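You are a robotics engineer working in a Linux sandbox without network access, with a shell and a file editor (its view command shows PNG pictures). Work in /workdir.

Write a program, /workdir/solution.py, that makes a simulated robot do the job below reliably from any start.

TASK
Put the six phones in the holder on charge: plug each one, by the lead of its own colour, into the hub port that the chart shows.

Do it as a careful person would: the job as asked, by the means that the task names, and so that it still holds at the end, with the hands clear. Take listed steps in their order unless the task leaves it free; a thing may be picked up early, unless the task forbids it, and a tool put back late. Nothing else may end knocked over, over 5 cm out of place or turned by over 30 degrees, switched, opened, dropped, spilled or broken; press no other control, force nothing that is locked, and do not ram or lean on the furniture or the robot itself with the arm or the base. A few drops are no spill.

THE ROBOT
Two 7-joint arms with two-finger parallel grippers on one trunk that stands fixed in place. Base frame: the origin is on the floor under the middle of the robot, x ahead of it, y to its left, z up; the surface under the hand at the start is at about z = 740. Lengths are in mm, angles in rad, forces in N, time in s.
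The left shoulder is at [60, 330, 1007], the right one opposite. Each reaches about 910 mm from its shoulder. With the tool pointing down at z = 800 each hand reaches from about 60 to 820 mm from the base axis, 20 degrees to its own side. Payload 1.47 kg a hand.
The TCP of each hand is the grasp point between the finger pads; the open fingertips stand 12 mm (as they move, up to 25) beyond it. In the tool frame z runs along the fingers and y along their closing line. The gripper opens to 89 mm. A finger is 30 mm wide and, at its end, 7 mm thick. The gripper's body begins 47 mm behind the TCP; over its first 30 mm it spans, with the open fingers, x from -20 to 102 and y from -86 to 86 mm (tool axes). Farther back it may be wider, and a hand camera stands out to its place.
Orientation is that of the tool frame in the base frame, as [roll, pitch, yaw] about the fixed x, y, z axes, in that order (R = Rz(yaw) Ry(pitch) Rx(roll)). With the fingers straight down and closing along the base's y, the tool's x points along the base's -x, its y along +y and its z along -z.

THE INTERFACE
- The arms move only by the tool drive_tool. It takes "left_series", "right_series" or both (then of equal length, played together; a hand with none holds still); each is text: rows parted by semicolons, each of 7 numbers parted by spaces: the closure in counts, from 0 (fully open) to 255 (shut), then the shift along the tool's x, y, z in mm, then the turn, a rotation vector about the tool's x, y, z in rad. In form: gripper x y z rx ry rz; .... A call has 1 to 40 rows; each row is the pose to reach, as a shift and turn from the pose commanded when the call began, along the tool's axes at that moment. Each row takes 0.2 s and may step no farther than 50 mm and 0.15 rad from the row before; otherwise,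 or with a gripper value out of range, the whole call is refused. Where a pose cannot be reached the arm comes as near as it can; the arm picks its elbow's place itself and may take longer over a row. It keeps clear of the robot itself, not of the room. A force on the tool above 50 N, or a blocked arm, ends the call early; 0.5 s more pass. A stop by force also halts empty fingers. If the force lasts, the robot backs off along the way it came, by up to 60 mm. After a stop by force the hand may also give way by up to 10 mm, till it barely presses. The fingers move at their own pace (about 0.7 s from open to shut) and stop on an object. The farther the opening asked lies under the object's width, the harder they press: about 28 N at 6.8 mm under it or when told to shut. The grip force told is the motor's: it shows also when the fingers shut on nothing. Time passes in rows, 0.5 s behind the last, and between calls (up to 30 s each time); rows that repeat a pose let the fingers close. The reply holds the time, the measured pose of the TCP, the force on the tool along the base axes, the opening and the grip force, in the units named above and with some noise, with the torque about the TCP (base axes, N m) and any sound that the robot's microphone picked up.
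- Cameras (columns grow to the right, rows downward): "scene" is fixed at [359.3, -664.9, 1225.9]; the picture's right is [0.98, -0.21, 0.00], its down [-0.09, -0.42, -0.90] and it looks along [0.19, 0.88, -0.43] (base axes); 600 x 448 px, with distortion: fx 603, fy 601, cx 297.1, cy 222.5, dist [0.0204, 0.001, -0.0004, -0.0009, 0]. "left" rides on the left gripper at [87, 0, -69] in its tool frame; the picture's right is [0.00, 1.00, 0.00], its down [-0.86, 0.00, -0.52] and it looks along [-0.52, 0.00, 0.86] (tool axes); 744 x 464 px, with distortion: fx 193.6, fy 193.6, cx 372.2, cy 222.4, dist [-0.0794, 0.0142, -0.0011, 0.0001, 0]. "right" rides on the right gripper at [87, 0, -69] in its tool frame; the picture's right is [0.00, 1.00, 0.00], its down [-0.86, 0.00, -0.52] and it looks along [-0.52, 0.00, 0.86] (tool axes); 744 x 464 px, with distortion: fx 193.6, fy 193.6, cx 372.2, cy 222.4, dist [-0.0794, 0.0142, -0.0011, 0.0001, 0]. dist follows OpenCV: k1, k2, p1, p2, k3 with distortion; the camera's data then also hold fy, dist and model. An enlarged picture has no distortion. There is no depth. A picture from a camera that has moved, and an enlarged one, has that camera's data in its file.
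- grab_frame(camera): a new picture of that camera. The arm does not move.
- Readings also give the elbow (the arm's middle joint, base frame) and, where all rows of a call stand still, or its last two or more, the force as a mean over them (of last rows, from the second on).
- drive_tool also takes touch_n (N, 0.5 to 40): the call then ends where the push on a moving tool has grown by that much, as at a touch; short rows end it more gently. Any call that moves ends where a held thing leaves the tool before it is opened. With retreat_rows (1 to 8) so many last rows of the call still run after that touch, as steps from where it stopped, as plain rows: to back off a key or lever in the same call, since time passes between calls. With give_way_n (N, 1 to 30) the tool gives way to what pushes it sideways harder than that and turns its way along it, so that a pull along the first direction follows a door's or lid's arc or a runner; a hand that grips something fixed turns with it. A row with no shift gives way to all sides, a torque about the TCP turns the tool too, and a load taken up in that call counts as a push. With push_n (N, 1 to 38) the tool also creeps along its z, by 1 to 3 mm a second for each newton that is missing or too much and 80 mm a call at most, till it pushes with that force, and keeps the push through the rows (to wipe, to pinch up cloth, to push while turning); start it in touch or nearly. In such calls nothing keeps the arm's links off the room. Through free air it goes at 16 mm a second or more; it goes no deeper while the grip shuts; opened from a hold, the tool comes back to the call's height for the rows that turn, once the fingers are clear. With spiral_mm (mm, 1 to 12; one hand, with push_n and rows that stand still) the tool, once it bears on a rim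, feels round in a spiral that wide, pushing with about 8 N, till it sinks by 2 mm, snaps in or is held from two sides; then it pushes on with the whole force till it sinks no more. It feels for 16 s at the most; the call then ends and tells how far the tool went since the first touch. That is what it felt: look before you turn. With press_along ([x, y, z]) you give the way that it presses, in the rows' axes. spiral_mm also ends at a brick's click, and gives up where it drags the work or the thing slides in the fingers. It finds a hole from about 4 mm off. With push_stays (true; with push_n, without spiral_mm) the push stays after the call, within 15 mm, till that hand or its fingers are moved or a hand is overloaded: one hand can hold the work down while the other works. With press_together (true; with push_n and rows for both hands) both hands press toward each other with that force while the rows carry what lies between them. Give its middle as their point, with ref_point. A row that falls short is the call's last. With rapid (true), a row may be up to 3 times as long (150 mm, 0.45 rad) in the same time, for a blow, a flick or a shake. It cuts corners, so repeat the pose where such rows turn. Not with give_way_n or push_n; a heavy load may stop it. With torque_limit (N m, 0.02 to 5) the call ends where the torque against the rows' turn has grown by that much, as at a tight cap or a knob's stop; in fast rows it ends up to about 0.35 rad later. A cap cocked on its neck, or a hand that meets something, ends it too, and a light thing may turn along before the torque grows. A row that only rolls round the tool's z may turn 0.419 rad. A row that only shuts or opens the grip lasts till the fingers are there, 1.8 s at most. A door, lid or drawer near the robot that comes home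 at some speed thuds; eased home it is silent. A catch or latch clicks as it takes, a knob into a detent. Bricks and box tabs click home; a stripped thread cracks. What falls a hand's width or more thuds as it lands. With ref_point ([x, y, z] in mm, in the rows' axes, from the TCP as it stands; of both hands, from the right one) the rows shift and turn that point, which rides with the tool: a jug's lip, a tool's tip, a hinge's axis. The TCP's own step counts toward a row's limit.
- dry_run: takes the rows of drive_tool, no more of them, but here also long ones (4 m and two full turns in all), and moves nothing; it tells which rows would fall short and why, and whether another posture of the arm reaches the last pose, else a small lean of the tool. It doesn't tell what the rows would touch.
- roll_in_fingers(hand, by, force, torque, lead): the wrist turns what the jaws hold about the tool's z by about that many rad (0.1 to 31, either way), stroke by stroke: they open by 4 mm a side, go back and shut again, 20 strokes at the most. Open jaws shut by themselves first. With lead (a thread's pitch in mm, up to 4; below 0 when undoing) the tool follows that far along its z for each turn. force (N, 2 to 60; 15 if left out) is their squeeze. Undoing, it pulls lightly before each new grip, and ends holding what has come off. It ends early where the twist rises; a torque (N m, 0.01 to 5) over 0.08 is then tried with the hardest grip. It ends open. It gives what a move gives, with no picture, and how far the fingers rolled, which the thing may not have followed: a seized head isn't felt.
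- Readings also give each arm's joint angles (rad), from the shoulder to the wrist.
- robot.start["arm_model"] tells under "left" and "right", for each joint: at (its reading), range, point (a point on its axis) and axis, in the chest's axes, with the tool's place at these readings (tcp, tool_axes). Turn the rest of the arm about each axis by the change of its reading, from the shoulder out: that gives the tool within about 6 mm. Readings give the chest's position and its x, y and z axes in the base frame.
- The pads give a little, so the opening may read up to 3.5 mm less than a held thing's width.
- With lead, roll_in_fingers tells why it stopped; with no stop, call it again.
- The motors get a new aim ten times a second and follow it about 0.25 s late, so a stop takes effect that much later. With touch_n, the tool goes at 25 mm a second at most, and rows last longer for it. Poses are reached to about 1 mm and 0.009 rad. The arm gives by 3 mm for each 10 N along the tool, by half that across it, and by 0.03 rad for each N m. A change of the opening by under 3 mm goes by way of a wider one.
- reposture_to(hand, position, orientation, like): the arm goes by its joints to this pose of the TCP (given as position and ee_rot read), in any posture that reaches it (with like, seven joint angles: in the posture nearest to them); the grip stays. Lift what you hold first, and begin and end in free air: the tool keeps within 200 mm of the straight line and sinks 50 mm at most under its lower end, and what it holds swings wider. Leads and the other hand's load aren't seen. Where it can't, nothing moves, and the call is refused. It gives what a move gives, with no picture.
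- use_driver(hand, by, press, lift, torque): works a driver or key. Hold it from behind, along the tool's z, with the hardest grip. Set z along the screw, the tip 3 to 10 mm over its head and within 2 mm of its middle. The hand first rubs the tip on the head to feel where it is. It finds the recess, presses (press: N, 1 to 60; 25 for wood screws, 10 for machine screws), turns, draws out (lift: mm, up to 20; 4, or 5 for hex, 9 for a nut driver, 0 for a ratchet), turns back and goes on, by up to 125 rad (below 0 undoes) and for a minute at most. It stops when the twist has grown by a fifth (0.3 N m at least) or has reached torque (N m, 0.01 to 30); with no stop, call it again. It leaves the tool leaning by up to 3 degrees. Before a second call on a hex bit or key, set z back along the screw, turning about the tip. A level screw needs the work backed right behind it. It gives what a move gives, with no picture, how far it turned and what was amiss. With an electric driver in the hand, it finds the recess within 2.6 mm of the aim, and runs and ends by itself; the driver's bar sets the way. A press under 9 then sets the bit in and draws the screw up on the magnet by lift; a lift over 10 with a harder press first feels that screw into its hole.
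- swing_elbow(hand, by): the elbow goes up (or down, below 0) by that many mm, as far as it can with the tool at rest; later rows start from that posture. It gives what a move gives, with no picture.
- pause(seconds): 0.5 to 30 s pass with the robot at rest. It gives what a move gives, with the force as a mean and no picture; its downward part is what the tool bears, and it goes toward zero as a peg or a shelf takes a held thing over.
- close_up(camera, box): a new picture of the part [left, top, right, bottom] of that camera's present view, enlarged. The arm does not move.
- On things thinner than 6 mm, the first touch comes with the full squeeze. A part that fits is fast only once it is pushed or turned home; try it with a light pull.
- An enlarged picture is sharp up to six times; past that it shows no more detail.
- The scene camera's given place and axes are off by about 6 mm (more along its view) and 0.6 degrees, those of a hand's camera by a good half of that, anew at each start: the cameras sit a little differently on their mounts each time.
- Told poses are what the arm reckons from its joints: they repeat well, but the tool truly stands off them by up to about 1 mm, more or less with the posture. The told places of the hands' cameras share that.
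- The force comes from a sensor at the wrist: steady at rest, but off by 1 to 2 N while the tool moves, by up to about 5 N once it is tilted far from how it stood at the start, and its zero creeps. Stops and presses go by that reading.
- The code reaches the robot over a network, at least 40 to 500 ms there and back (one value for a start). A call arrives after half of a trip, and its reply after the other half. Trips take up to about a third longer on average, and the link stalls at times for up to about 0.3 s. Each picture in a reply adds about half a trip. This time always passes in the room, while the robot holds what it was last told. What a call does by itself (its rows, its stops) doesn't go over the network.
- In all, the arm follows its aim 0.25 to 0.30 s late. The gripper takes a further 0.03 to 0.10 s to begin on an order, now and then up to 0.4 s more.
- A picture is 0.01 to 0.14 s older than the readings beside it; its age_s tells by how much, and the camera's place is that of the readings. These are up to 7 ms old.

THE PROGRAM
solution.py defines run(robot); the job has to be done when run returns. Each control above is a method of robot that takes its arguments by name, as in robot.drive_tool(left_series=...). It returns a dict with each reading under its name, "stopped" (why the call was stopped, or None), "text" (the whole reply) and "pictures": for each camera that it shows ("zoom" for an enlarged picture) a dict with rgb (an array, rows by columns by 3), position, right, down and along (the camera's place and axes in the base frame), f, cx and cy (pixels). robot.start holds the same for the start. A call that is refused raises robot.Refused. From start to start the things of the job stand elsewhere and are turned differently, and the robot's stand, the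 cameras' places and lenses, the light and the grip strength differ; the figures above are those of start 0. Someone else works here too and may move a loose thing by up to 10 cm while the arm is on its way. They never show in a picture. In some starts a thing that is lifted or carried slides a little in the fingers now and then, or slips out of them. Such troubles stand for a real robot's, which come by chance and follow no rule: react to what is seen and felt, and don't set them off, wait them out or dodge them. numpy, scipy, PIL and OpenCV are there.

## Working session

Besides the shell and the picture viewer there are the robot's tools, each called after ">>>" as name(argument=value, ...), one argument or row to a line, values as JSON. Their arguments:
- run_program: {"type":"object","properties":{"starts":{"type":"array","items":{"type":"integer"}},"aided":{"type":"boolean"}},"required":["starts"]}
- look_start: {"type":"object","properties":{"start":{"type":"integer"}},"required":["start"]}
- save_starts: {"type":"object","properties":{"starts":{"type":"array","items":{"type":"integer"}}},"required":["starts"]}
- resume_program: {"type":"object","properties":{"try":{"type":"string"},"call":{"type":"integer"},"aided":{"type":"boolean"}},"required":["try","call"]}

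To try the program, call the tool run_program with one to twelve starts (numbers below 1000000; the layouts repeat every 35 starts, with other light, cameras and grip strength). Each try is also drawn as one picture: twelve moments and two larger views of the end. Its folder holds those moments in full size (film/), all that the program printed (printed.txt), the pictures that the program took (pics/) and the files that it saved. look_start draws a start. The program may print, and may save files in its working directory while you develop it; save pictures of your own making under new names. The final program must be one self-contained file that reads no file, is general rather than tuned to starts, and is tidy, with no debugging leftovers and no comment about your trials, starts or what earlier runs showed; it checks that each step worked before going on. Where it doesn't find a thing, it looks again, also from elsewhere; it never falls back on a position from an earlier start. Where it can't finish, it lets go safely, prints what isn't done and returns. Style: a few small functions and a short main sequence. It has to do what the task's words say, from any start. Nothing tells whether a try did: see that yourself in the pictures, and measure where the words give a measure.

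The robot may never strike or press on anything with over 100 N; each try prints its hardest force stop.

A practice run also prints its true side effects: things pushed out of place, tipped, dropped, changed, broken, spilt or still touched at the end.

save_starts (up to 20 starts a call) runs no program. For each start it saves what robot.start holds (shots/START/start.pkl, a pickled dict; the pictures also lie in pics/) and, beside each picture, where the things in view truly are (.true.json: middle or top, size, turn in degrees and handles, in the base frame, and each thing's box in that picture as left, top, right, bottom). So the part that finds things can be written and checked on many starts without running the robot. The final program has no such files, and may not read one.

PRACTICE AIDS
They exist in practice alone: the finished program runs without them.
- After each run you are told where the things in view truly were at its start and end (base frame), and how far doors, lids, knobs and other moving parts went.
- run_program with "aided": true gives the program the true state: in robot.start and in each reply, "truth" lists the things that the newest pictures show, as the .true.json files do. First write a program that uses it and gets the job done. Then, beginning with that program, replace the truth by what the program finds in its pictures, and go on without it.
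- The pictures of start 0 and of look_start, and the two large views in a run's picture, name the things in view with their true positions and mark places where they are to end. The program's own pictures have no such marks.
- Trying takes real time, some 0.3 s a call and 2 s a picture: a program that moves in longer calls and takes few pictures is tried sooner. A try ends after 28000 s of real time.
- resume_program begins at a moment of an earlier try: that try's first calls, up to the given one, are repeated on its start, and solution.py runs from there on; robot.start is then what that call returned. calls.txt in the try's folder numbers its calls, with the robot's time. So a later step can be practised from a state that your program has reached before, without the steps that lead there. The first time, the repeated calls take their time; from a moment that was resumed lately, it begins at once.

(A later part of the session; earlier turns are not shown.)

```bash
            mine += [End(colour, WIDE, ports[colour], "white"), End(colour, kind, at, colour)]
        bench.ends += mine
        bench.update()
        mine.sort(key=lambda end: abs(ports[end.colour][1] - bench.hub[1]))
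        for end in mine:
            connect(hand, end)
        park(hand)
E
python3 - <<'E'
s=open('/workdir/src/d_bench.py').read()
i=s.index("        tops = np.array"); j=s.index("        boxes += [floor(end.at, [-6")
s=s[:i]+'''        tops = np.array([end.at for end in self.ends if end.kind is not WIDE]).reshape(-1, 3)
        boxes += [floor(top, [-8, -38], [8, 38, 0]) for top in tops] + [floor(self.hub, [130, -229], [192, 229, 16])]
        for way in (1, -1):
            if ((tops[:, 1] - self.hub[1]) * way > 0).sum() < len(PAINTS) / 2:
                boxes.append(floor(self.hub + 112 * way * Y, [150, -112], [172, 112, 102]))
'''+s[j:]
open('/workdir/src/d_bench.py','w').write(s)
E
cat >> src/dev.py <<'E'
_N = [0]
def tag():
    _N[0] += 1
    return f'{_N[0]:03d}'
def brief(p):
    a = p.axes[:, 0]
    return f"{p.colour} {p.kind.name} {np.round(p.at, 1)} yaw={np.degrees(np.arctan2(a[1], a[0])):.0f} dip={np.degrees(np.arcsin(-a[2])):.0f} roll={np.degrees(np.arcsin(p.axes[2, 1])):.0f} s={p.score:.2f}"
def truth_of(view, p, hand=None):
    for t in (hand.reply.get('truth') if hand else view.truths) or []:
        if t['name'] == f"{p.colour} {'wide' if p.kind is WIDE else 'small'} plug":
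            return f"TRUE {t['centre']} yaw {t['yaw']} tilt {t['tilt']} z {t['foot_top_z']}" + ('' if hand else f" err {np.round(p.at + p.axes[:, 0] * (p.kind.tip - t['size'][2] / 2) - t['centre'], 1)}")
    return ''


E
python3 - <<'E'
s=open('/workdir/src/dev.py').read()
s=s.replace('''    note(f"{kind} {h.side[0]} t={h.reply['t']} rt={time.time()-_T0:.0f} p={h.p} err={np.round(h.p - p, 1)} {e} F={h.force} w={h.width} q={np.round(h.q,2)} {extra}", (h.stopped or '')[:160])''','''    note(f"  {kind} {h.side[0]} t={h.reply['t']} rt={time.time()-_T0:.0f} p={h.p} err={'' if p is None else np.round(h.p - p, 1)} {e} F={h.force} w={h.width} q={np.round(h.q,2)} {extra}", (h.stopped or '')[:160], *[f'{k}: {v}' for k, v in h.reply.items() if not k.startswith(('left', 'right', 'chest', 'text', 'truth', 'stopped', 'pictures')) and k != 't'])''')
s=s.replace("d.update(kw)","d.update(kw)\n    for k in ('plugs',):\n        if k in d: d[k] = [(p.colour, p.kind.name, p.at, p.axes, p.score) for p in d[k]]\n    if 'guess' in d: p = d['guess']; d['guess'] = (p.colour, p.kind.name, p.at, p.axes, p.score)")
open('/workdir/src/dev.py','w').write(s)
E
cat >> dv.py <<'E'
KINDS={k.name:k for k in (WIDE,FLAT,ROUND)}
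def P(t): return Plug(t[0],KINDS[t[1]],*t[2:])
def drawn(f):
    v=load(f); im=v.rgb.copy()
    for t in getattr(v,'plugs',[]): draw(v,P(t),im)
    if hasattr(v,'socket'): cv2.drawMarker(im,tuple(np.round(v.project(v.socket)).astype(int)),(255,0,255),0,12)
    return im
def look(pat,nc,sc,crop=None):
    fs=sorted(f for p in pat.split() for f in glob.glob('/workdir/runs/'+p+'.pkl'))
    montage([drawn(f)[:,crop:744-crop] if crop else drawn(f) for f in fs],nc,sc,[f.split('/')[-2].split('start')[1]+':'+os.path.basename(f)[:-4] for f in fs])
E
./mk.sh; python3 - <<'E'
from dv import *
import time
class Rb:
    Refused=ValueError
    def reposture_to(s,hand,position,like,orientation):
        print('  repo',np.round(position),np.round(like,2)); r=dict(s.start); r[hand+'_position']=position; r[hand+'_ee_rot']=orientation; r[hand+'_joint angles']=like; return r
for k in (1,):
    rb=Rb(); rb.start=pickle.load(open(f'shots/{k}/start.pkl','rb')); b=Bench()
    H=[Hand(rb,s,b) for s in ('right','left')]; b.hub=sight_hub(H); b.update()
    for h in H:
        t=time.time(); print(h.side,park(h),time.time()-t); side=h.sign*Y
        for eye, target, up in ((-60 * X + 70 * side + 200 * Z, -60 * X + 70 * side, X),(-110 * X + 20 * side + 190 * Z, 30 * X + 20 * side, X),(-100 * X + 60 * side + 190 * Z, 40 * X + 60 * side, -X)):
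            print(h.aim(b.hub+eye,b.hub+target,up))
        for x, y in ((40, 160), (50, 280), (60, 30), (-110, 200), (-110, 0)):
            spot = b.hub + [x, y * h.sign, -30]; print(x,y,h.aim(spot + 300 * Z, spot - 40 * X))
E
```

```text
  repo [ 414. -213. 1026.] [ 0.84 -0.51 -0.45  2.33 -0.19  1.16 -1.1 ]
  repo r t=0.0 rt=0 p=[ 414.07 -212.63 1026.  ] err=[0. 0. 0.] [ 0.  0. -0.] F=[0. 0. 0.] w=88.8 q=[ 0.84 -0.51 -0.45  2.33 -0.19  1.16 -1.1 ] [0. 0. 0. 0. 0. 0. 0.]  arm_model: {'left': {'at': [-0.76445, 0.17436, 0.83025, 1.7736, -0.13596, 1.25, -3.04159], 'range': [[-3.05433, 3.05433], [-2.02458, 2.05949], [-3.05433, 3.05433], [-0.05236, 3.15905], [-3.05433, 3.05433], [-1.65806, 3.10669], [-3.05433, 3.05433]], 'point': [[60.0, 330.0, 0.0], [60.0, 330.0, 0.0], [96.7, 365.2, 288.6], [148.7, 361.3, 282.4], [497.3, 336.6, 248.2], [497.3, 336.6, 248.2], [573.1, 329.0, 151.4]], 'axis': [[0.0, 0.0, -1.0], [-0.6922, 0.7217, 0.0], [-0.1251, -0.12, -0.9849], [0.0577, 0.9901, -0.128], [-0.945, 0.0955, 0.3129], [0.1008, 0.9949, 0.0007], [-0.0025, -0.0005, 1.0]], 'slides': [False, False, False, False, False, False, False], 'tcp': [573.5, 329.1, 1.6], 'tool_axes': [[-1.0, 0.001, -0.0025], [0.001, 1.0, 0.0005], [0.0025, 0.0005, -1.0]]}, 'right': {'at': [1.44496, -0.40212, -0.88436, 2.13279, -0.32079, 1.28805, -2.44782], 'range': [[-3.05433, 3.05433], [-2.02458, 2.05949], [-3.05433, 3.05433], [-0.05236, 3.15905], [-3.05433, 3.05433], [-1.65806, 3.10669], [-3.05433, 3.05433]], 'point': [[60.0, -330.0, 0.0], [60.0, -330.0, 0.0], [45.6, -443.8, 269.6], [89.7, -418.5, 282.7], [373.8, -213.6, 257.2], [373.8, -213.6, 257.2], [432.1, -165.1, 160.0]], 'axis': [[0.0, 0.0, 1.0], [-0.9921, 0.1255, 0.0], [-0.0491, -0.3883, 0.9202], [-0.5395, 0.7857, 0.3027], [0.7374, 0.6144, -0.2805], [-0.6401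, 0.7683, 0.0001], [-0.0012, -0.0009, -1.0]], 'slides': [False, False, False, False, False, False, False], 'tcp': [431.9, -165.2, 10.3], 'tool_axes': [[-1.0, -0.0008, 0.0012], [-0.0008, 1.0, -0.0009], [-0.0012, -0.0009, -1.0]]}}
  repo [ 396. -260. 1035.] [ 0.24 -0.63 -0.    2.46 -0.05  1.12  0.25]
  repo r t=0.0 rt=0 p=[ 396. -260. 1035.] err=[0. 0. 0.] [0. 0. 0.] F=[0. 0. 0.] w=88.8 q=[ 0.24 -0.63 -0.    2.46 -0.05  1.12  0.25] [0. 0. 0. 0. 0. 0. 0.]  arm_model: {'left': {'at': [-0.76445, 0.17436, 0.83025, 1.7736, -0.13596, 1.25, -3.04159], 'range': [[-3.05433, 3.05433], [-2.02458, 2.05949], [-3.05433, 3.05433], [-0.05236, 3.15905], [-3.05433, 3.05433], [-1.65806, 3.10669], [-3.05433, 3.05433]], 'point': [[60.0, 330.0, 0.0], [60.0, 330.0, 0.0], [96.7, 365.2, 288.6], [148.7, 361.3, 282.4], [497.3, 336.6, 248.2], [497.3, 336.6, 248.2], [573.1, 329.0, 151.4]], 'axis': [[0.0, 0.0, -1.0], [-0.6922, 0.7217, 0.0], [-0.1251, -0.12, -0.9849], [0.0577, 0.9901, -0.128], [-0.945, 0.0955, 0.3129], [0.1008, 0.9949, 0.0007], [-0.0025, -0.0005, 1.0]], 'slides': [False, False, False, False, False, False, False], 'tcp': [573.5, 329.1, 1.6], 'tool_axes': [[-1.0, 0.001, -0.0025], [0.001, 1.0, 0.0005], [0.0025, 0.0005, -1.0]]}, 'right': {'at': [1.44496, -0.40212, -0.88436, 2.13279, -0.32079, 1.28805, -2.44782], 'range': [[-3.05433, 3.05433], [-2.02458, 2.05949], [-3.05433, 3.05433], [-0.05236, 3.15905], [-3.05433, 3.05433], [-1.65806, 3.10669], [-3.05433, 3.05433]], 'point': [[60.0, -330.0, 0.0], [60.0, -330.0, 0.0], [45.6, -443.8, 269.6], [89.7, -418.5, 282.7], [373.8, -213.6, 257.2], [373.8, -213.6, 257.2], [432.1, -165.1, 160.0]], 'axis': [[0.0, 0.0, 1.0], [-0.9921, 0.1255, 0.0], [-0.0491, -0.3883, 0.9202], [-0.5395, 0.7857, 0.3027], [0.7374, 0.6144, -0.2805], [-0.6401, 0.7683, 0.0001],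 [-0.0012, -0.0009, -1.0]], 'slides': [False, False, False, False, False, False, False], 'tcp': [431.9, -165.2, 10.3], 'tool_axes': [[-1.0, -0.0008, 0.0012], [-0.0008, 1.0, -0.0009], [-0.0012, -0.0009, -1.0]]}}
right True 0.11239194869995117
  repo [ 417. -150.  953.] [ 0.59 -0.37  0.04  2.54 -0.52  0.81  1.07]
  repo r t=0.0 rt=0 p=[ 417.28 -149.77  952.86] err=[0. 0. 0.] [ 0. -0. -0.] F=[0. 0. 0.] w=88.8 q=[ 0.59 -0.37  0.04  2.54 -0.52  0.81  1.07] [0. 0. 0. 0. 0. 0. 0.]  arm_model: {'left': {'at': [-0.76445, 0.17436, 0.83025, 1.7736, -0.13596, 1.25, -3.04159], 'range': [[-3.05433, 3.05433], [-2.02458, 2.05949], [-3.05433, 3.05433], [-0.05236, 3.15905], [-3.05433, 3.05433], [-1.65806, 3.10669], [-3.05433, 3.05433]], 'point': [[60.0, 330.0, 0.0], [60.0, 330.0, 0.0], [96.7, 365.2, 288.6], [148.7, 361.3, 282.4], [497.3, 336.6, 248.2], [497.3, 336.6, 248.2], [573.1, 329.0, 151.4]], 'axis': [[0.0, 0.0, -1.0], [-0.6922, 0.7217, 0.0], [-0.1251, -0.12, -0.9849], [0.0577, 0.9901, -0.128], [-0.945, 0.0955, 0.3129], [0.1008, 0.9949, 0.0007], [-0.0025, -0.0005, 1.0]], 'slides': [False, False, False, False, False, False, False], 'tcp': [573.5, 329.1, 1.6], 'tool_axes': [[-1.0, 0.001, -0.0025], [0.001, 1.0, 0.0005], [0.0025, 0.0005, -1.0]]}, 'right': {'at': [1.44496, -0.40212, -0.88436, 2.13279, -0.32079, 1.28805, -2.44782], 'range': [[-3.05433, 3.05433], [-2.02458, 2.05949], [-3.05433, 3.05433], [-0.05236, 3.15905], [-3.05433, 3.05433], [-1.65806, 3.10669], [-3.05433, 3.05433]], 'point': [[60.0, -330.0, 0.0], [60.0, -330.0, 0.0], [45.6, -443.8, 269.6], [89.7, -418.5, 282.7], [373.8, -213.6, 257.2], [373.8, -213.6, 257.2], [432.1, -165.1, 160.0]], 'axis': [[0.0, 0.0, 1.0], [-0.9921, 0.1255, 0.0], [-0.0491, -0.3883, 0.9202], [-0.5395, 0.7857, 0.3027], [0.7374, 0.6144, -0.2805], [-0.6401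, 0.7683, 0.0001], [-0.0012, -0.0009, -1.0]], 'slides': [False, False, False, False, False, False, False], 'tcp': [431.9, -165.2, 10.3], 'tool_axes': [[-1.0, -0.0008, 0.0012], [-0.0008, 1.0, -0.0009], [-0.0012, -0.0009, -1.0]]}}
  repo [439. -40. 871.] [ 0.75  0.01 -0.04  2.46 -0.97  0.42  1.56]
  repo r t=0.0 rt=0 p=[438.55 -39.55 870.71] err=[0. 0. 0.] [-0.  0.  0.] F=[0. 0. 0.] w=88.8 q=[ 0.75  0.01 -0.04  2.46 -0.97  0.42  1.56] [0. 0. 0. 0. 0. 0. 0.]  arm_model: {'left': {'at': [-0.76445, 0.17436, 0.83025, 1.7736, -0.13596, 1.25, -3.04159], 'range': [[-3.05433, 3.05433], [-2.02458, 2.05949], [-3.05433, 3.05433], [-0.05236, 3.15905], [-3.05433, 3.05433], [-1.65806, 3.10669], [-3.05433, 3.05433]], 'point': [[60.0, 330.0, 0.0], [60.0, 330.0, 0.0], [96.7, 365.2, 288.6], [148.7, 361.3, 282.4], [497.3, 336.6, 248.2], [497.3, 336.6, 248.2], [573.1, 329.0, 151.4]], 'axis': [[0.0, 0.0, -1.0], [-0.6922, 0.7217, 0.0], [-0.1251, -0.12, -0.9849], [0.0577, 0.9901, -0.128], [-0.945, 0.0955, 0.3129], [0.1008, 0.9949, 0.0007], [-0.0025, -0.0005, 1.0]], 'slides': [False, False, False, False, False, False, False], 'tcp': [573.5, 329.1, 1.6], 'tool_axes': [[-1.0, 0.001, -0.0025], [0.001, 1.0, 0.0005], [0.0025, 0.0005, -1.0]]}, 'right': {'at': [1.44496, -0.40212, -0.88436, 2.13279, -0.32079, 1.28805, -2.44782], 'range': [[-3.05433, 3.05433], [-2.02458, 2.05949], [-3.05433, 3.05433], [-0.05236, 3.15905], [-3.05433, 3.05433], [-1.65806, 3.10669], [-3.05433, 3.05433]], 'point': [[60.0, -330.0, 0.0], [60.0, -330.0, 0.0], [45.6, -443.8, 269.6], [89.7, -418.5, 282.7], [373.8, -213.6, 257.2], [373.8, -213.6, 257.2], [432.1, -165.1, 160.0]], 'axis': [[0.0, 0.0, 1.0], [-0.9921, 0.1255, 0.0], [-0.0491, -0.3883, 0.9202], [-0.5395, 0.7857, 0.3027], [0.7374, 0.6144, -0.2805], [-0.6401, 0.7683, 0.0001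], [-0.0012, -0.0009, -1.0]], 'slides': [False, False, False, False, False, False, False], 'tcp': [431.9, -165.2, 10.3], 'tool_axes': [[-1.0, -0.0008, 0.0012], [-0.0008, 1.0, -0.0009], [-0.0012, -0.0009, -1.0]]}}
True
  repo [448. -15. 865.] [ 0.91  0.14 -0.03  2.34 -1.32  0.72  2.  ]
  repo r t=0.0 rt=0 p=[448.13 -14.54 864.77] err=[0. 0. 0.] [ 0. -0. -0.] F=[0. 0. 0.] w=88.8 q=[ 0.91  0.14 -0.03  2.34 -1.32  0.72  2.  ] [0. 0. 0. 0. 0. 0. 0.]  arm_model: {'left': {'at': [-0.76445, 0.17436, 0.83025, 1.7736, -0.13596, 1.25, -3.04159], 'range': [[-3.05433, 3.05433], [-2.02458, 2.05949], [-3.05433, 3.05433], [-0.05236, 3.15905], [-3.05433, 3.05433], [-1.65806, 3.10669], [-3.05433, 3.05433]], 'point': [[60.0, 330.0, 0.0], [60.0, 330.0, 0.0], [96.7, 365.2, 288.6], [148.7, 361.3, 282.4], [497.3, 336.6, 248.2], [497.3, 336.6, 248.2], [573.1, 329.0, 151.4]], 'axis': [[0.0, 0.0, -1.0], [-0.6922, 0.7217, 0.0], [-0.1251, -0.12, -0.9849], [0.0577, 0.9901, -0.128], [-0.945, 0.0955, 0.3129], [0.1008, 0.9949, 0.0007], [-0.0025, -0.0005, 1.0]], 'slides': [False, False, False, False, False, False, False], 'tcp': [573.5, 329.1, 1.6], 'tool_axes': [[-1.0, 0.001, -0.0025], [0.001, 1.0, 0.0005], [0.0025, 0.0005, -1.0]]}, 'right': {'at': [1.44496, -0.40212, -0.88436, 2.13279, -0.32079, 1.28805, -2.44782], 'range': [[-3.05433, 3.05433], [-2.02458, 2.05949], [-3.05433, 3.05433], [-0.05236, 3.15905], [-3.05433, 3.05433], [-1.65806, 3.10669], [-3.05433, 3.05433]], 'point': [[60.0, -330.0, 0.0], [60.0, -330.0, 0.0], [45.6, -443.8, 269.6], [89.7, -418.5, 282.7], [373.8, -213.6, 257.2], [373.8, -213.6, 257.2], [432.1, -165.1, 160.0]], 'axis': [[0.0, 0.0, 1.0], [-0.9921, 0.1255, 0.0], [-0.0491, -0.3883, 0.9202], [-0.5395, 0.7857, 0.3027], [0.7374, 0.6144, -0.2805], [-0.6401, 0.7683, 0.0001], [-0.0012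, -0.0009, -1.0]], 'slides': [False, False, False, False, False, False, False], 'tcp': [431.9, -165.2, 10.3], 'tool_axes': [[-1.0, -0.0008, 0.0012], [-0.0008, 1.0, -0.0009], [-0.0012, -0.0009, -1.0]]}}
  repo [458.  10. 859.] [ 1.04  0.26 -0.04  2.38 -1.88  0.95  2.63]
  repo r t=0.0 rt=0 p=[457.71  10.45 858.82] err=[0. 0. 0.] [0. 0. 0.] F=[0. 0. 0.] w=88.8 q=[ 1.04  0.26 -0.04  2.38 -1.88  0.95  2.63] [0. 0. 0. 0. 0. 0. 0.]  arm_model: {'left': {'at': [-0.76445, 0.17436, 0.83025, 1.7736, -0.13596, 1.25, -3.04159], 'range': [[-3.05433, 3.05433], [-2.02458, 2.05949], [-3.05433, 3.05433], [-0.05236, 3.15905], [-3.05433, 3.05433], [-1.65806, 3.10669], [-3.05433, 3.05433]], 'point': [[60.0, 330.0, 0.0], [60.0, 330.0, 0.0], [96.7, 365.2, 288.6], [148.7, 361.3, 282.4], [497.3, 336.6, 248.2], [497.3, 336.6, 248.2], [573.1, 329.0, 151.4]], 'axis': [[0.0, 0.0, -1.0], [-0.6922, 0.7217, 0.0], [-0.1251, -0.12, -0.9849], [0.0577, 0.9901, -0.128], [-0.945, 0.0955, 0.3129], [0.1008, 0.9949, 0.0007], [-0.0025, -0.0005, 1.0]], 'slides': [False, False, False, False, False, False, False], 'tcp': [573.5, 329.1, 1.6], 'tool_axes': [[-1.0, 0.001, -0.0025], [0.001, 1.0, 0.0005], [0.0025, 0.0005, -1.0]]}, 'right': {'at': [1.44496, -0.40212, -0.88436, 2.13279, -0.32079, 1.28805, -2.44782], 'range': [[-3.05433, 3.05433], [-2.02458, 2.05949], [-3.05433, 3.05433], [-0.05236, 3.15905], [-3.05433, 3.05433], [-1.65806, 3.10669], [-3.05433, 3.05433]], 'point': [[60.0, -330.0, 0.0], [60.0, -330.0, 0.0], [45.6, -443.8, 269.6], [89.7, -418.5, 282.7], [373.8, -213.6, 257.2], [373.8, -213.6, 257.2], [432.1, -165.1, 160.0]], 'axis': [[0.0, 0.0, 1.0], [-0.9921, 0.1255, 0.0], [-0.0491, -0.3883, 0.9202], [-0.5395, 0.7857, 0.3027], [0.7374, 0.6144, -0.2805], [-0.6401, 0.7683, 0.0001], [-0.0012, -0.0009, -1.0]],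 'slides': [False, False, False, False, False, False, False], 'tcp': [431.9, -165.2, 10.3], 'tool_axes': [[-1.0, -0.0008, 0.0012], [-0.0008, 1.0, -0.0009], [-0.0012, -0.0009, -1.0]]}}
True
  repo [475.   0. 870.] [ 1.    0.32 -0.    2.16 -1.36  1.02  1.34]
  repo r t=0.0 rt=1 p=[475.29   0.23 869.93] err=[0. 0. 0.] [0. 0. 0.] F=[0. 0. 0.] w=88.8 q=[ 1.    0.32 -0.    2.16 -1.36  1.02  1.34] [0. 0. 0. 0. 0. 0. 0.]  arm_model: {'left': {'at': [-0.76445, 0.17436, 0.83025, 1.7736, -0.13596, 1.25, -3.04159], 'range': [[-3.05433, 3.05433], [-2.02458, 2.05949], [-3.05433, 3.05433], [-0.05236, 3.15905], [-3.05433, 3.05433], [-1.65806, 3.10669], [-3.05433, 3.05433]], 'point': [[60.0, 330.0, 0.0], [60.0, 330.0, 0.0], [96.7, 365.2, 288.6], [148.7, 361.3, 282.4], [497.3, 336.6, 248.2], [497.3, 336.6, 248.2], [573.1, 329.0, 151.4]], 'axis': [[0.0, 0.0, -1.0], [-0.6922, 0.7217, 0.0], [-0.1251, -0.12, -0.9849], [0.0577, 0.9901, -0.128], [-0.945, 0.0955, 0.3129], [0.1008, 0.9949, 0.0007], [-0.0025, -0.0005, 1.0]], 'slides': [False, False, False, False, False, False, False], 'tcp': [573.5, 329.1, 1.6], 'tool_axes': [[-1.0, 0.001, -0.0025], [0.001, 1.0, 0.0005], [0.0025, 0.0005, -1.0]]}, 'right': {'at': [1.44496, -0.40212, -0.88436, 2.13279, -0.32079, 1.28805, -2.44782], 'range': [[-3.05433, 3.05433], [-2.02458, 2.05949], [-3.05433, 3.05433], [-0.05236, 3.15905], [-3.05433, 3.05433], [-1.65806, 3.10669], [-3.05433, 3.05433]], 'point': [[60.0, -330.0, 0.0], [60.0, -330.0, 0.0], [45.6, -443.8, 269.6], [89.7, -418.5, 282.7], [373.8, -213.6, 257.2], [373.8, -213.6, 257.2], [432.1, -165.1, 160.0]], 'axis': [[0.0, 0.0, 1.0], [-0.9921, 0.1255, 0.0], [-0.0491, -0.3883, 0.9202], [-0.5395, 0.7857, 0.3027], [0.7374, 0.6144, -0.2805], [-0.6401, 0.7683, 0.0001], [-0.0012, -0.0009, -1.0]], 'slides': [False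, False, False, False, False, False, False], 'tcp': [431.9, -165.2, 10.3], 'tool_axes': [[-1.0, -0.0008, 0.0012], [-0.0008, 1.0, -0.0009], [-0.0012, -0.0009, -1.0]]}}
  repo [493. -10. 881.] [ 0.89  0.35 -0.    1.96 -0.89  1.04  0.02]
  repo r t=0.0 rt=1 p=[492.87 -10.   881.04] err=[0. 0. 0.] [0. 0. 0.] F=[0. 0. 0.] w=88.8 q=[ 0.89  0.35 -0.    1.96 -0.89  1.04  0.02] [0. 0. 0. 0. 0. 0. 0.]  arm_model: {'left': {'at': [-0.76445, 0.17436, 0.83025, 1.7736, -0.13596, 1.25, -3.04159], 'range': [[-3.05433, 3.05433], [-2.02458, 2.05949], [-3.05433, 3.05433], [-0.05236, 3.15905], [-3.05433, 3.05433], [-1.65806, 3.10669], [-3.05433, 3.05433]], 'point': [[60.0, 330.0, 0.0], [60.0, 330.0, 0.0], [96.7, 365.2, 288.6], [148.7, 361.3, 282.4], [497.3, 336.6, 248.2], [497.3, 336.6, 248.2], [573.1, 329.0, 151.4]], 'axis': [[0.0, 0.0, -1.0], [-0.6922, 0.7217, 0.0], [-0.1251, -0.12, -0.9849], [0.0577, 0.9901, -0.128], [-0.945, 0.0955, 0.3129], [0.1008, 0.9949, 0.0007], [-0.0025, -0.0005, 1.0]], 'slides': [False, False, False, False, False, False, False], 'tcp': [573.5, 329.1, 1.6], 'tool_axes': [[-1.0, 0.001, -0.0025], [0.001, 1.0, 0.0005], [0.0025, 0.0005, -1.0]]}, 'right': {'at': [1.44496, -0.40212, -0.88436, 2.13279, -0.32079, 1.28805, -2.44782], 'range': [[-3.05433, 3.05433], [-2.02458, 2.05949], [-3.05433, 3.05433], [-0.05236, 3.15905], [-3.05433, 3.05433], [-1.65806, 3.10669], [-3.05433, 3.05433]], 'point': [[60.0, -330.0, 0.0], [60.0, -330.0, 0.0], [45.6, -443.8, 269.6], [89.7, -418.5, 282.7], [373.8, -213.6, 257.2], [373.8, -213.6, 257.2], [432.1, -165.1, 160.0]], 'axis': [[0.0, 0.0, 1.0], [-0.9921, 0.1255, 0.0], [-0.0491, -0.3883, 0.9202], [-0.5395, 0.7857, 0.3027], [0.7374, 0.6144, -0.2805], [-0.6401, 0.7683, 0.0001], [-0.0012, -0.0009, -1.0]], 'slides': [False, False, False, False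, False, False, False], 'tcp': [431.9, -165.2, 10.3], 'tool_axes': [[-1.0, -0.0008, 0.0012], [-0.0008, 1.0, -0.0009], [-0.0012, -0.0009, -1.0]]}}
  repo [510. -20. 892.] [ 0.75  0.34 -0.01  1.85 -0.46  1.01 -1.27]
  repo r t=0.0 rt=1 p=[510.44 -20.23 892.15] err=[0. 0. 0.] [-0. -0.  0.] F=[0. 0. 0.] w=88.8 q=[ 0.75  0.34 -0.01  1.85 -0.46  1.01 -1.27] [0. 0. 0. 0. 0. 0. 0.]  arm_model: {'left': {'at': [-0.76445, 0.17436, 0.83025, 1.7736, -0.13596, 1.25, -3.04159], 'range': [[-3.05433, 3.05433], [-2.02458, 2.05949], [-3.05433, 3.05433], [-0.05236, 3.15905], [-3.05433, 3.05433], [-1.65806, 3.10669], [-3.05433, 3.05433]], 'point': [[60.0, 330.0, 0.0], [60.0, 330.0, 0.0], [96.7, 365.2, 288.6], [148.7, 361.3, 282.4], [497.3, 336.6, 248.2], [497.3, 336.6, 248.2], [573.1, 329.0, 151.4]], 'axis': [[0.0, 0.0, -1.0], [-0.6922, 0.7217, 0.0], [-0.1251, -0.12, -0.9849], [0.0577, 0.9901, -0.128], [-0.945, 0.0955, 0.3129], [0.1008, 0.9949, 0.0007], [-0.0025, -0.0005, 1.0]], 'slides': [False, False, False, False, False, False, False], 'tcp': [573.5, 329.1, 1.6], 'tool_axes': [[-1.0, 0.001, -0.0025], [0.001, 1.0, 0.0005], [0.0025, 0.0005, -1.0]]}, 'right': {'at': [1.44496, -0.40212, -0.88436, 2.13279, -0.32079, 1.28805, -2.44782], 'range': [[-3.05433, 3.05433], [-2.02458, 2.05949], [-3.05433, 3.05433], [-0.05236, 3.15905], [-3.05433, 3.05433], [-1.65806, 3.10669], [-3.05433, 3.05433]], 'point': [[60.0, -330.0, 0.0], [60.0, -330.0, 0.0], [45.6, -443.8, 269.6], [89.7, -418.5, 282.7], [373.8, -213.6, 257.2], [373.8, -213.6, 257.2], [432.1, -165.1, 160.0]], 'axis': [[0.0, 0.0, 1.0], [-0.9921, 0.1255, 0.0], [-0.0491, -0.3883, 0.9202], [-0.5395, 0.7857, 0.3027], [0.7374, 0.6144, -0.2805], [-0.6401, 0.7683, 0.0001], [-0.0012, -0.0009, -1.0]], 'slides': [False, False, False, False, False, False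, False], 'tcp': [431.9, -165.2, 10.3], 'tool_axes': [[-1.0, -0.0008, 0.0012], [-0.0008, 1.0, -0.0009], [-0.0012, -0.0009, -1.0]]}}
< truncated lines 22-69 >
...3, 3.05433]], 'point': [[60.0, 330.0, 0.0], [60.0, 330.0, 0.0], [96.7, 365.2, 288.6], [148.7, 361.3, 282.4], [497.3, 336.6, 248.2], [497.3, 336.6, 248.2], [573.1, 329.0, 151.4]], 'axis': [[0.0, 0.0, -1.0], [-0.6922, 0.7217, 0.0], [-0.1251, -0.12, -0.9849], [0.0577, 0.9901, -0.128], [-0.945, 0.0955, 0.3129], [0.1008, 0.9949, 0.0007], [-0.0025, -0.0005, 1.0]], 'slides': [False, False, False, False, False, False, False], 'tcp': [573.5, 329.1, 1.6], 'tool_axes': [[-1.0, 0.001, -0.0025], [0.001, 1.0, 0.0005], [0.0025, 0.0005, -1.0]]}, 'right': {'at': [1.44496, -0.40212, -0.88436, 2.13279, -0.32079, 1.28805, -2.44782], 'range': [[-3.05433, 3.05433], [-2.02458, 2.05949], [-3.05433, 3.05433], [-0.05236, 3.15905], [-3.05433, 3.05433], [-1.65806, 3.10669], [-3.05433, 3.05433]], 'point': [[60.0, -330.0, 0.0], [60.0, -330.0, 0.0], [45.6, -443.8, 269.6], [89.7, -418.5, 282.7], [373.8, -213.6, 257.2], [373.8, -213.6, 257.2], [432.1, -165.1, 160.0]], 'axis': [[0.0, 0.0, 1.0], [-0.9921, 0.1255, 0.0], [-0.0491, -0.3883, 0.9202], [-0.5395, 0.7857, 0.3027], [0.7374, 0.6144, -0.2805], [-0.6401, 0.7683, 0.0001], [-0.0012, -0.0009, -1.0]], 'slides': [False, False, False, False, False, False, False], 'tcp': [431.9, -165.2, 10.3], 'tool_axes': [[-1.0, -0.0008, 0.0012], [-0.0008, 1.0, -0.0009], [-0.0012, -0.0009, -1.0]]}}
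  repo [525. 190. 947.] [-0.25 -0.18  0.57  2.41 -0.08  0.49  0.39]
  repo l t=0.0 rt=2 p=[524.56 190.02 946.73] err=[0. 0. 0.] [-0. -0. -0.] F=[0. 0. 0.] w=88.8 q=[-0.25 -0.18  0.57  2.41 -0.08  0.49  0.39] [0. 0. 0. 0. 0. 0. 0.]  arm_model: {'left': {'at': [-0.76445, 0.17436, 0.83025, 1.7736, -0.13596, 1.25, -3.04159], 'range': [[-3.05433, 3.05433], [-2.02458, 2.05949], [-3.05433, 3.05433], [-0.05236, 3.15905], [-3.05433, 3.05433], [-1.65806, 3.10669], [-3.05433, 3.05433]], 'point': [[60.0, 330.0, 0.0], [60.0, 330.0, 0.0], [96.7, 365.2, 288.6], [148.7, 361.3, 282.4], [497.3, 336.6, 248.2], [497.3, 336.6, 248.2], [573.1, 329.0, 151.4]], 'axis': [[0.0, 0.0, -1.0], [-0.6922, 0.7217, 0.0], [-0.1251, -0.12, -0.9849], [0.0577, 0.9901, -0.128], [-0.945, 0.0955, 0.3129], [0.1008, 0.9949, 0.0007], [-0.0025, -0.0005, 1.0]], 'slides': [False, False, False, False, False, False, False], 'tcp': [573.5, 329.1, 1.6], 'tool_axes': [[-1.0, 0.001, -0.0025], [0.001, 1.0, 0.0005], [0.0025, 0.0005, -1.0]]}, 'right': {'at': [1.44496, -0.40212, -0.88436, 2.13279, -0.32079, 1.28805, -2.44782], 'range': [[-3.05433, 3.05433], [-2.02458, 2.05949], [-3.05433, 3.05433], [-0.05236, 3.15905], [-3.05433, 3.05433], [-1.65806, 3.10669], [-3.05433, 3.05433]], 'point': [[60.0, -330.0, 0.0], [60.0, -330.0, 0.0], [45.6, -443.8, 269.6], [89.7, -418.5, 282.7], [373.8, -213.6, 257.2], [373.8, -213.6, 257.2], [432.1, -165.1, 160.0]], 'axis': [[0.0, 0.0, 1.0], [-0.9921, 0.1255, 0.0], [-0.0491, -0.3883, 0.9202], [-0.5395, 0.7857, 0.3027], [0.7374, 0.6144, -0.2805], [-0.6401, 0.7683, 0.0001], [-0.0012, -0.0009, -1.0]], 'slides': [False, False, False, False, False, False, False], 'tcp': [431.9, -165.2, 10.3], 'tool_axes': [[-1.0, -0.0008, 0.0012], [-0.0008, 1.0, -0.0009], [-0.0012, -0.0009, -1.0]]}}
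40 160 True
  repo [535. 310. 947.] [-0.51 -0.23  0.56  2.46  0.21  0.47 -0.1 ]
  repo l t=0.0 rt=2 p=[534.56 310.02 946.73] err=[0. 0. 0.] [-0. -0. -0.] F=[0. 0. 0.] w=88.8 q=[-0.51 -0.23  0.56  2.46  0.21  0.47 -0.1 ] [0. 0. 0. 0. 0. 0. 0.]  arm_model: {'left': {'at': [-0.76445, 0.17436, 0.83025, 1.7736, -0.13596, 1.25, -3.04159], 'range': [[-3.05433, 3.05433], [-2.02458, 2.05949], [-3.05433, 3.05433], [-0.05236, 3.15905], [-3.05433, 3.05433], [-1.65806, 3.10669], [-3.05433, 3.05433]], 'point': [[60.0, 330.0, 0.0], [60.0, 330.0, 0.0], [96.7, 365.2, 288.6], [148.7, 361.3, 282.4], [497.3, 336.6, 248.2], [497.3, 336.6, 248.2], [573.1, 329.0, 151.4]], 'axis': [[0.0, 0.0, -1.0], [-0.6922, 0.7217, 0.0], [-0.1251, -0.12, -0.9849], [0.0577, 0.9901, -0.128], [-0.945, 0.0955, 0.3129], [0.1008, 0.9949, 0.0007], [-0.0025, -0.0005, 1.0]], 'slides': [False, False, False, False, False, False, False], 'tcp': [573.5, 329.1, 1.6], 'tool_axes': [[-1.0, 0.001, -0.0025], [0.001, 1.0, 0.0005], [0.0025, 0.0005, -1.0]]}, 'right': {'at': [1.44496, -0.40212, -0.88436, 2.13279, -0.32079, 1.28805, -2.44782], 'range': [[-3.05433, 3.05433], [-2.02458, 2.05949], [-3.05433, 3.05433], [-0.05236, 3.15905], [-3.05433, 3.05433], [-1.65806, 3.10669], [-3.05433, 3.05433]], 'point': [[60.0, -330.0, 0.0], [60.0, -330.0, 0.0], [45.6, -443.8, 269.6], [89.7, -418.5, 282.7], [373.8, -213.6, 257.2], [373.8, -213.6, 257.2], [432.1, -165.1, 160.0]], 'axis': [[0.0, 0.0, 1.0], [-0.9921, 0.1255, 0.0], [-0.0491, -0.3883, 0.9202], [-0.5395, 0.7857, 0.3027], [0.7374, 0.6144, -0.2805], [-0.6401, 0.7683, 0.0001], [-0.0012, -0.0009, -1.0]], 'slides': [False, False, False, False, False, False, False], 'tcp': [431.9, -165.2, 10.3], 'tool_axes': [[-1.0, -0.0008, 0.0012], [-0.0008, 1.0, -0.0009], [-0.0012, -0.0009, -1.0]]}}
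50 280 True
  repo [ 540.  185. 1007.] [-0.35 -0.19  0.65  2.21  0.01  0.74  0.28]
  repo l t=0.0 rt=2 p=[ 539.55  185.01 1006.74] err=[0. 0. 0.] [0. 0. 0.] F=[0. 0. 0.] w=88.8 q=[-0.35 -0.19  0.65  2.21  0.01  0.74  0.28] [0. 0. 0. 0. 0. 0. 0.]  arm_model: {'left': {'at': [-0.76445, 0.17436, 0.83025, 1.7736, -0.13596, 1.25, -3.04159], 'range': [[-3.05433, 3.05433], [-2.02458, 2.05949], [-3.05433, 3.05433], [-0.05236, 3.15905], [-3.05433, 3.05433], [-1.65806, 3.10669], [-3.05433, 3.05433]], 'point': [[60.0, 330.0, 0.0], [60.0, 330.0, 0.0], [96.7, 365.2, 288.6], [148.7, 361.3, 282.4], [497.3, 336.6, 248.2], [497.3, 336.6, 248.2], [573.1, 329.0, 151.4]], 'axis': [[0.0, 0.0, -1.0], [-0.6922, 0.7217, 0.0], [-0.1251, -0.12, -0.9849], [0.0577, 0.9901, -0.128], [-0.945, 0.0955, 0.3129], [0.1008, 0.9949, 0.0007], [-0.0025, -0.0005, 1.0]], 'slides': [False, False, False, False, False, False, False], 'tcp': [573.5, 329.1, 1.6], 'tool_axes': [[-1.0, 0.001, -0.0025], [0.001, 1.0, 0.0005], [0.0025, 0.0005, -1.0]]}, 'right': {'at': [1.44496, -0.40212, -0.88436, 2.13279, -0.32079, 1.28805, -2.44782], 'range': [[-3.05433, 3.05433], [-2.02458, 2.05949], [-3.05433, 3.05433], [-0.05236, 3.15905], [-3.05433, 3.05433], [-1.65806, 3.10669], [-3.05433, 3.05433]], 'point': [[60.0, -330.0, 0.0], [60.0, -330.0, 0.0], [45.6, -443.8, 269.6], [89.7, -418.5, 282.7], [373.8, -213.6, 257.2], [373.8, -213.6, 257.2], [432.1, -165.1, 160.0]], 'axis': [[0.0, 0.0, 1.0], [-0.9921, 0.1255, 0.0], [-0.0491, -0.3883, 0.9202], [-0.5395, 0.7857, 0.3027], [0.7374, 0.6144, -0.2805], [-0.6401, 0.7683, 0.0001], [-0.0012, -0.0009, -1.0]], 'slides': [False, False, False, False, False, False, False], 'tcp': [431.9, -165.2, 10.3], 'tool_axes': [[-1.0, -0.0008, 0.0012], [-0.0008, 1.0, -0.0009], [-0.0012, -0.0009, -1.0]]}}
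  repo [545.  60. 947.] [-0.18  0.13  0.77  2.1  -0.52  0.65  0.94]
  repo l t=0.0 rt=2 p=[544.56  60.02 946.73] err=[0. 0. 0.] [-0. -0. -0.] F=[0. 0. 0.] w=88.8 q=[-0.18  0.13  0.77  2.1  -0.52  0.65  0.94] [0. 0. 0. 0. 0. 0. 0.]  arm_model: {'left': {'at': [-0.76445, 0.17436, 0.83025, 1.7736, -0.13596, 1.25, -3.04159], 'range': [[-3.05433, 3.05433], [-2.02458, 2.05949], [-3.05433, 3.05433], [-0.05236, 3.15905], [-3.05433, 3.05433], [-1.65806, 3.10669], [-3.05433, 3.05433]], 'point': [[60.0, 330.0, 0.0], [60.0, 330.0, 0.0], [96.7, 365.2, 288.6], [148.7, 361.3, 282.4], [497.3, 336.6, 248.2], [497.3, 336.6, 248.2], [573.1, 329.0, 151.4]], 'axis': [[0.0, 0.0, -1.0], [-0.6922, 0.7217, 0.0], [-0.1251, -0.12, -0.9849], [0.0577, 0.9901, -0.128], [-0.945, 0.0955, 0.3129], [0.1008, 0.9949, 0.0007], [-0.0025, -0.0005, 1.0]], 'slides': [False, False, False, False, False, False, False], 'tcp': [573.5, 329.1, 1.6], 'tool_axes': [[-1.0, 0.001, -0.0025], [0.001, 1.0, 0.0005], [0.0025, 0.0005, -1.0]]}, 'right': {'at': [1.44496, -0.40212, -0.88436, 2.13279, -0.32079, 1.28805, -2.44782], 'range': [[-3.05433, 3.05433], [-2.02458, 2.05949], [-3.05433, 3.05433], [-0.05236, 3.15905], [-3.05433, 3.05433], [-1.65806, 3.10669], [-3.05433, 3.05433]], 'point': [[60.0, -330.0, 0.0], [60.0, -330.0, 0.0], [45.6, -443.8, 269.6], [89.7, -418.5, 282.7], [373.8, -213.6, 257.2], [373.8, -213.6, 257.2], [432.1, -165.1, 160.0]], 'axis': [[0.0, 0.0, 1.0], [-0.9921, 0.1255, 0.0], [-0.0491, -0.3883, 0.9202], [-0.5395, 0.7857, 0.3027], [0.7374, 0.6144, -0.2805], [-0.6401, 0.7683, 0.0001], [-0.0012, -0.0009, -1.0]], 'slides': [False, False, False, False, False, False, False], 'tcp': [431.9, -165.2, 10.3], 'tool_axes': [[-1.0, -0.0008, 0.0012], [-0.0008, 1.0, -0.0009], [-0.0012, -0.0009, -1.0]]}}
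60 30 True
  repo [460. 145. 947.] [-0.41 -0.35  0.89  2.41  0.06  0.72  0.43]
  repo l t=0.0 rt=2 p=[459.56 145.02 946.73] err=[0. 0. 0.] [-0. -0.  0.] F=[0. 0. 0.] w=88.8 q=[-0.41 -0.35  0.89  2.41  0.06  0.72  0.43] [0. 0. 0. 0. 0. 0. 0.]  arm_model: {'left': {'at': [-0.76445, 0.17436, 0.83025, 1.7736, -0.13596, 1.25, -3.04159], 'range': [[-3.05433, 3.05433], [-2.02458, 2.05949], [-3.05433, 3.05433], [-0.05236, 3.15905], [-3.05433, 3.05433], [-1.65806, 3.10669], [-3.05433, 3.05433]], 'point': [[60.0, 330.0, 0.0], [60.0, 330.0, 0.0], [96.7, 365.2, 288.6], [148.7, 361.3, 282.4], [497.3, 336.6, 248.2], [497.3, 336.6, 248.2], [573.1, 329.0, 151.4]], 'axis': [[0.0, 0.0, -1.0], [-0.6922, 0.7217, 0.0], [-0.1251, -0.12, -0.9849], [0.0577, 0.9901, -0.128], [-0.945, 0.0955, 0.3129], [0.1008, 0.9949, 0.0007], [-0.0025, -0.0005, 1.0]], 'slides': [False, False, False, False, False, False, False], 'tcp': [573.5, 329.1, 1.6], 'tool_axes': [[-1.0, 0.001, -0.0025], [0.001, 1.0, 0.0005], [0.0025, 0.0005, -1.0]]}, 'right': {'at': [1.44496, -0.40212, -0.88436, 2.13279, -0.32079, 1.28805, -2.44782], 'range': [[-3.05433, 3.05433], [-2.02458, 2.05949], [-3.05433, 3.05433], [-0.05236, 3.15905], [-3.05433, 3.05433], [-1.65806, 3.10669], [-3.05433, 3.05433]], 'point': [[60.0, -330.0, 0.0], [60.0, -330.0, 0.0], [45.6, -443.8, 269.6], [89.7, -418.5, 282.7], [373.8, -213.6, 257.2], [373.8, -213.6, 257.2], [432.1, -165.1, 160.0]], 'axis': [[0.0, 0.0, 1.0], [-0.9921, 0.1255, 0.0], [-0.0491, -0.3883, 0.9202], [-0.5395, 0.7857, 0.3027], [0.7374, 0.6144, -0.2805], [-0.6401, 0.7683, 0.0001], [-0.0012, -0.0009, -1.0]], 'slides': [False, False, False, False, False, False, False], 'tcp': [431.9, -165.2, 10.3], 'tool_axes': [[-1.0, -0.0008, 0.0012], [-0.0008, 1.0, -0.0009], [-0.0012, -0.0009, -1.0]]}}
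  repo [375. 230. 947.] [-0.51 -1.14  0.87  2.81  0.91  0.97 -0.31]
  repo l t=0.0 rt=2 p=[374.56 230.02 946.73] err=[0. 0. 0.] [-0. -0. -0.] F=[0. 0. 0.] w=88.8 q=[-0.51 -1.14  0.87  2.81  0.91  0.97 -0.31] [0. 0. 0. 0. 0. 0. 0.]  arm_model: {'left': {'at': [-0.76445, 0.17436, 0.83025, 1.7736, -0.13596, 1.25, -3.04159], 'range': [[-3.05433, 3.05433], [-2.02458, 2.05949], [-3.05433, 3.05433], [-0.05236, 3.15905], [-3.05433, 3.05433], [-1.65806, 3.10669], [-3.05433, 3.05433]], 'point': [[60.0, 330.0, 0.0], [60.0, 330.0, 0.0], [96.7, 365.2, 288.6], [148.7, 361.3, 282.4], [497.3, 336.6, 248.2], [497.3, 336.6, 248.2], [573.1, 329.0, 151.4]], 'axis': [[0.0, 0.0, -1.0], [-0.6922, 0.7217, 0.0], [-0.1251, -0.12, -0.9849], [0.0577, 0.9901, -0.128], [-0.945, 0.0955, 0.3129], [0.1008, 0.9949, 0.0007], [-0.0025, -0.0005, 1.0]], 'slides': [False, False, False, False, False, False, False], 'tcp': [573.5, 329.1, 1.6], 'tool_axes': [[-1.0, 0.001, -0.0025], [0.001, 1.0, 0.0005], [0.0025, 0.0005, -1.0]]}, 'right': {'at': [1.44496, -0.40212, -0.88436, 2.13279, -0.32079, 1.28805, -2.44782], 'range': [[-3.05433, 3.05433], [-2.02458, 2.05949], [-3.05433, 3.05433], [-0.05236, 3.15905], [-3.05433, 3.05433], [-1.65806, 3.10669], [-3.05433, 3.05433]], 'point': [[60.0, -330.0, 0.0], [60.0, -330.0, 0.0], [45.6, -443.8, 269.6], [89.7, -418.5, 282.7], [373.8, -213.6, 257.2], [373.8, -213.6, 257.2], [432.1, -165.1, 160.0]], 'axis': [[0.0, 0.0, 1.0], [-0.9921, 0.1255, 0.0], [-0.0491, -0.3883, 0.9202], [-0.5395, 0.7857, 0.3027], [0.7374, 0.6144, -0.2805], [-0.6401, 0.7683, 0.0001], [-0.0012, -0.0009, -1.0]], 'slides': [False, False, False, False, False, False, False], 'tcp': [431.9, -165.2, 10.3], 'tool_axes': [[-1.0, -0.0008, 0.0012], [-0.0008, 1.0, -0.0009], [-0.0012, -0.0009, -1.0]]}}
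-110 200 True
  repo [375.  30. 947.] [-0.52 -0.98  1.25  2.42  0.86  0.92  0.22]
  repo l t=0.0 rt=2 p=[374.56  30.02 946.73] err=[0. 0. 0.] [-0. -0. -0.] F=[0. 0. 0.] w=88.8 q=[-0.52 -0.98  1.25  2.42  0.86  0.92  0.22] [0. 0. 0. 0. 0. 0. 0.]  arm_model: {'left': {'at': [-0.76445, 0.17436, 0.83025, 1.7736, -0.13596, 1.25, -3.04159], 'range': [[-3.05433, 3.05433], [-2.02458, 2.05949], [-3.05433, 3.05433], [-0.05236, 3.15905], [-3.05433, 3.05433], [-1.65806, 3.10669], [-3.05433, 3.05433]], 'point': [[60.0, 330.0, 0.0], [60.0, 330.0, 0.0], [96.7, 365.2, 288.6], [148.7, 361.3, 282.4], [497.3, 336.6, 248.2], [497.3, 336.6, 248.2], [573.1, 329.0, 151.4]], 'axis': [[0.0, 0.0, -1.0], [-0.6922, 0.7217, 0.0], [-0.1251, -0.12, -0.9849], [0.0577, 0.9901, -0.128], [-0.945, 0.0955, 0.3129], [0.1008, 0.9949, 0.0007], [-0.0025, -0.0005, 1.0]], 'slides': [False, False, False, False, False, False, False], 'tcp': [573.5, 329.1, 1.6], 'tool_axes': [[-1.0, 0.001, -0.0025], [0.001, 1.0, 0.0005], [0.0025, 0.0005, -1.0]]}, 'right': {'at': [1.44496, -0.40212, -0.88436, 2.13279, -0.32079, 1.28805, -2.44782], 'range': [[-3.05433, 3.05433], [-2.02458, 2.05949], [-3.05433, 3.05433], [-0.05236, 3.15905], [-3.05433, 3.05433], [-1.65806, 3.10669], [-3.05433, 3.05433]], 'point': [[60.0, -330.0, 0.0], [60.0, -330.0, 0.0], [45.6, -443.8, 269.6], [89.7, -418.5, 282.7], [373.8, -213.6, 257.2], [373.8, -213.6, 257.2], [432.1, -165.1, 160.0]], 'axis': [[0.0, 0.0, 1.0], [-0.9921, 0.1255, 0.0], [-0.0491, -0.3883, 0.9202], [-0.5395, 0.7857, 0.3027], [0.7374, 0.6144, -0.2805], [-0.6401, 0.7683, 0.0001], [-0.0012, -0.0009, -1.0]], 'slides': [False, False, False, False, False, False, False], 'tcp': [431.9, -165.2, 10.3], 'tool_axes': [[-1.0, -0.0008, 0.0012], [-0.0008, 1.0, -0.0009], [-0.0012, -0.0009, -1.0]]}}
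-110 0 True
```

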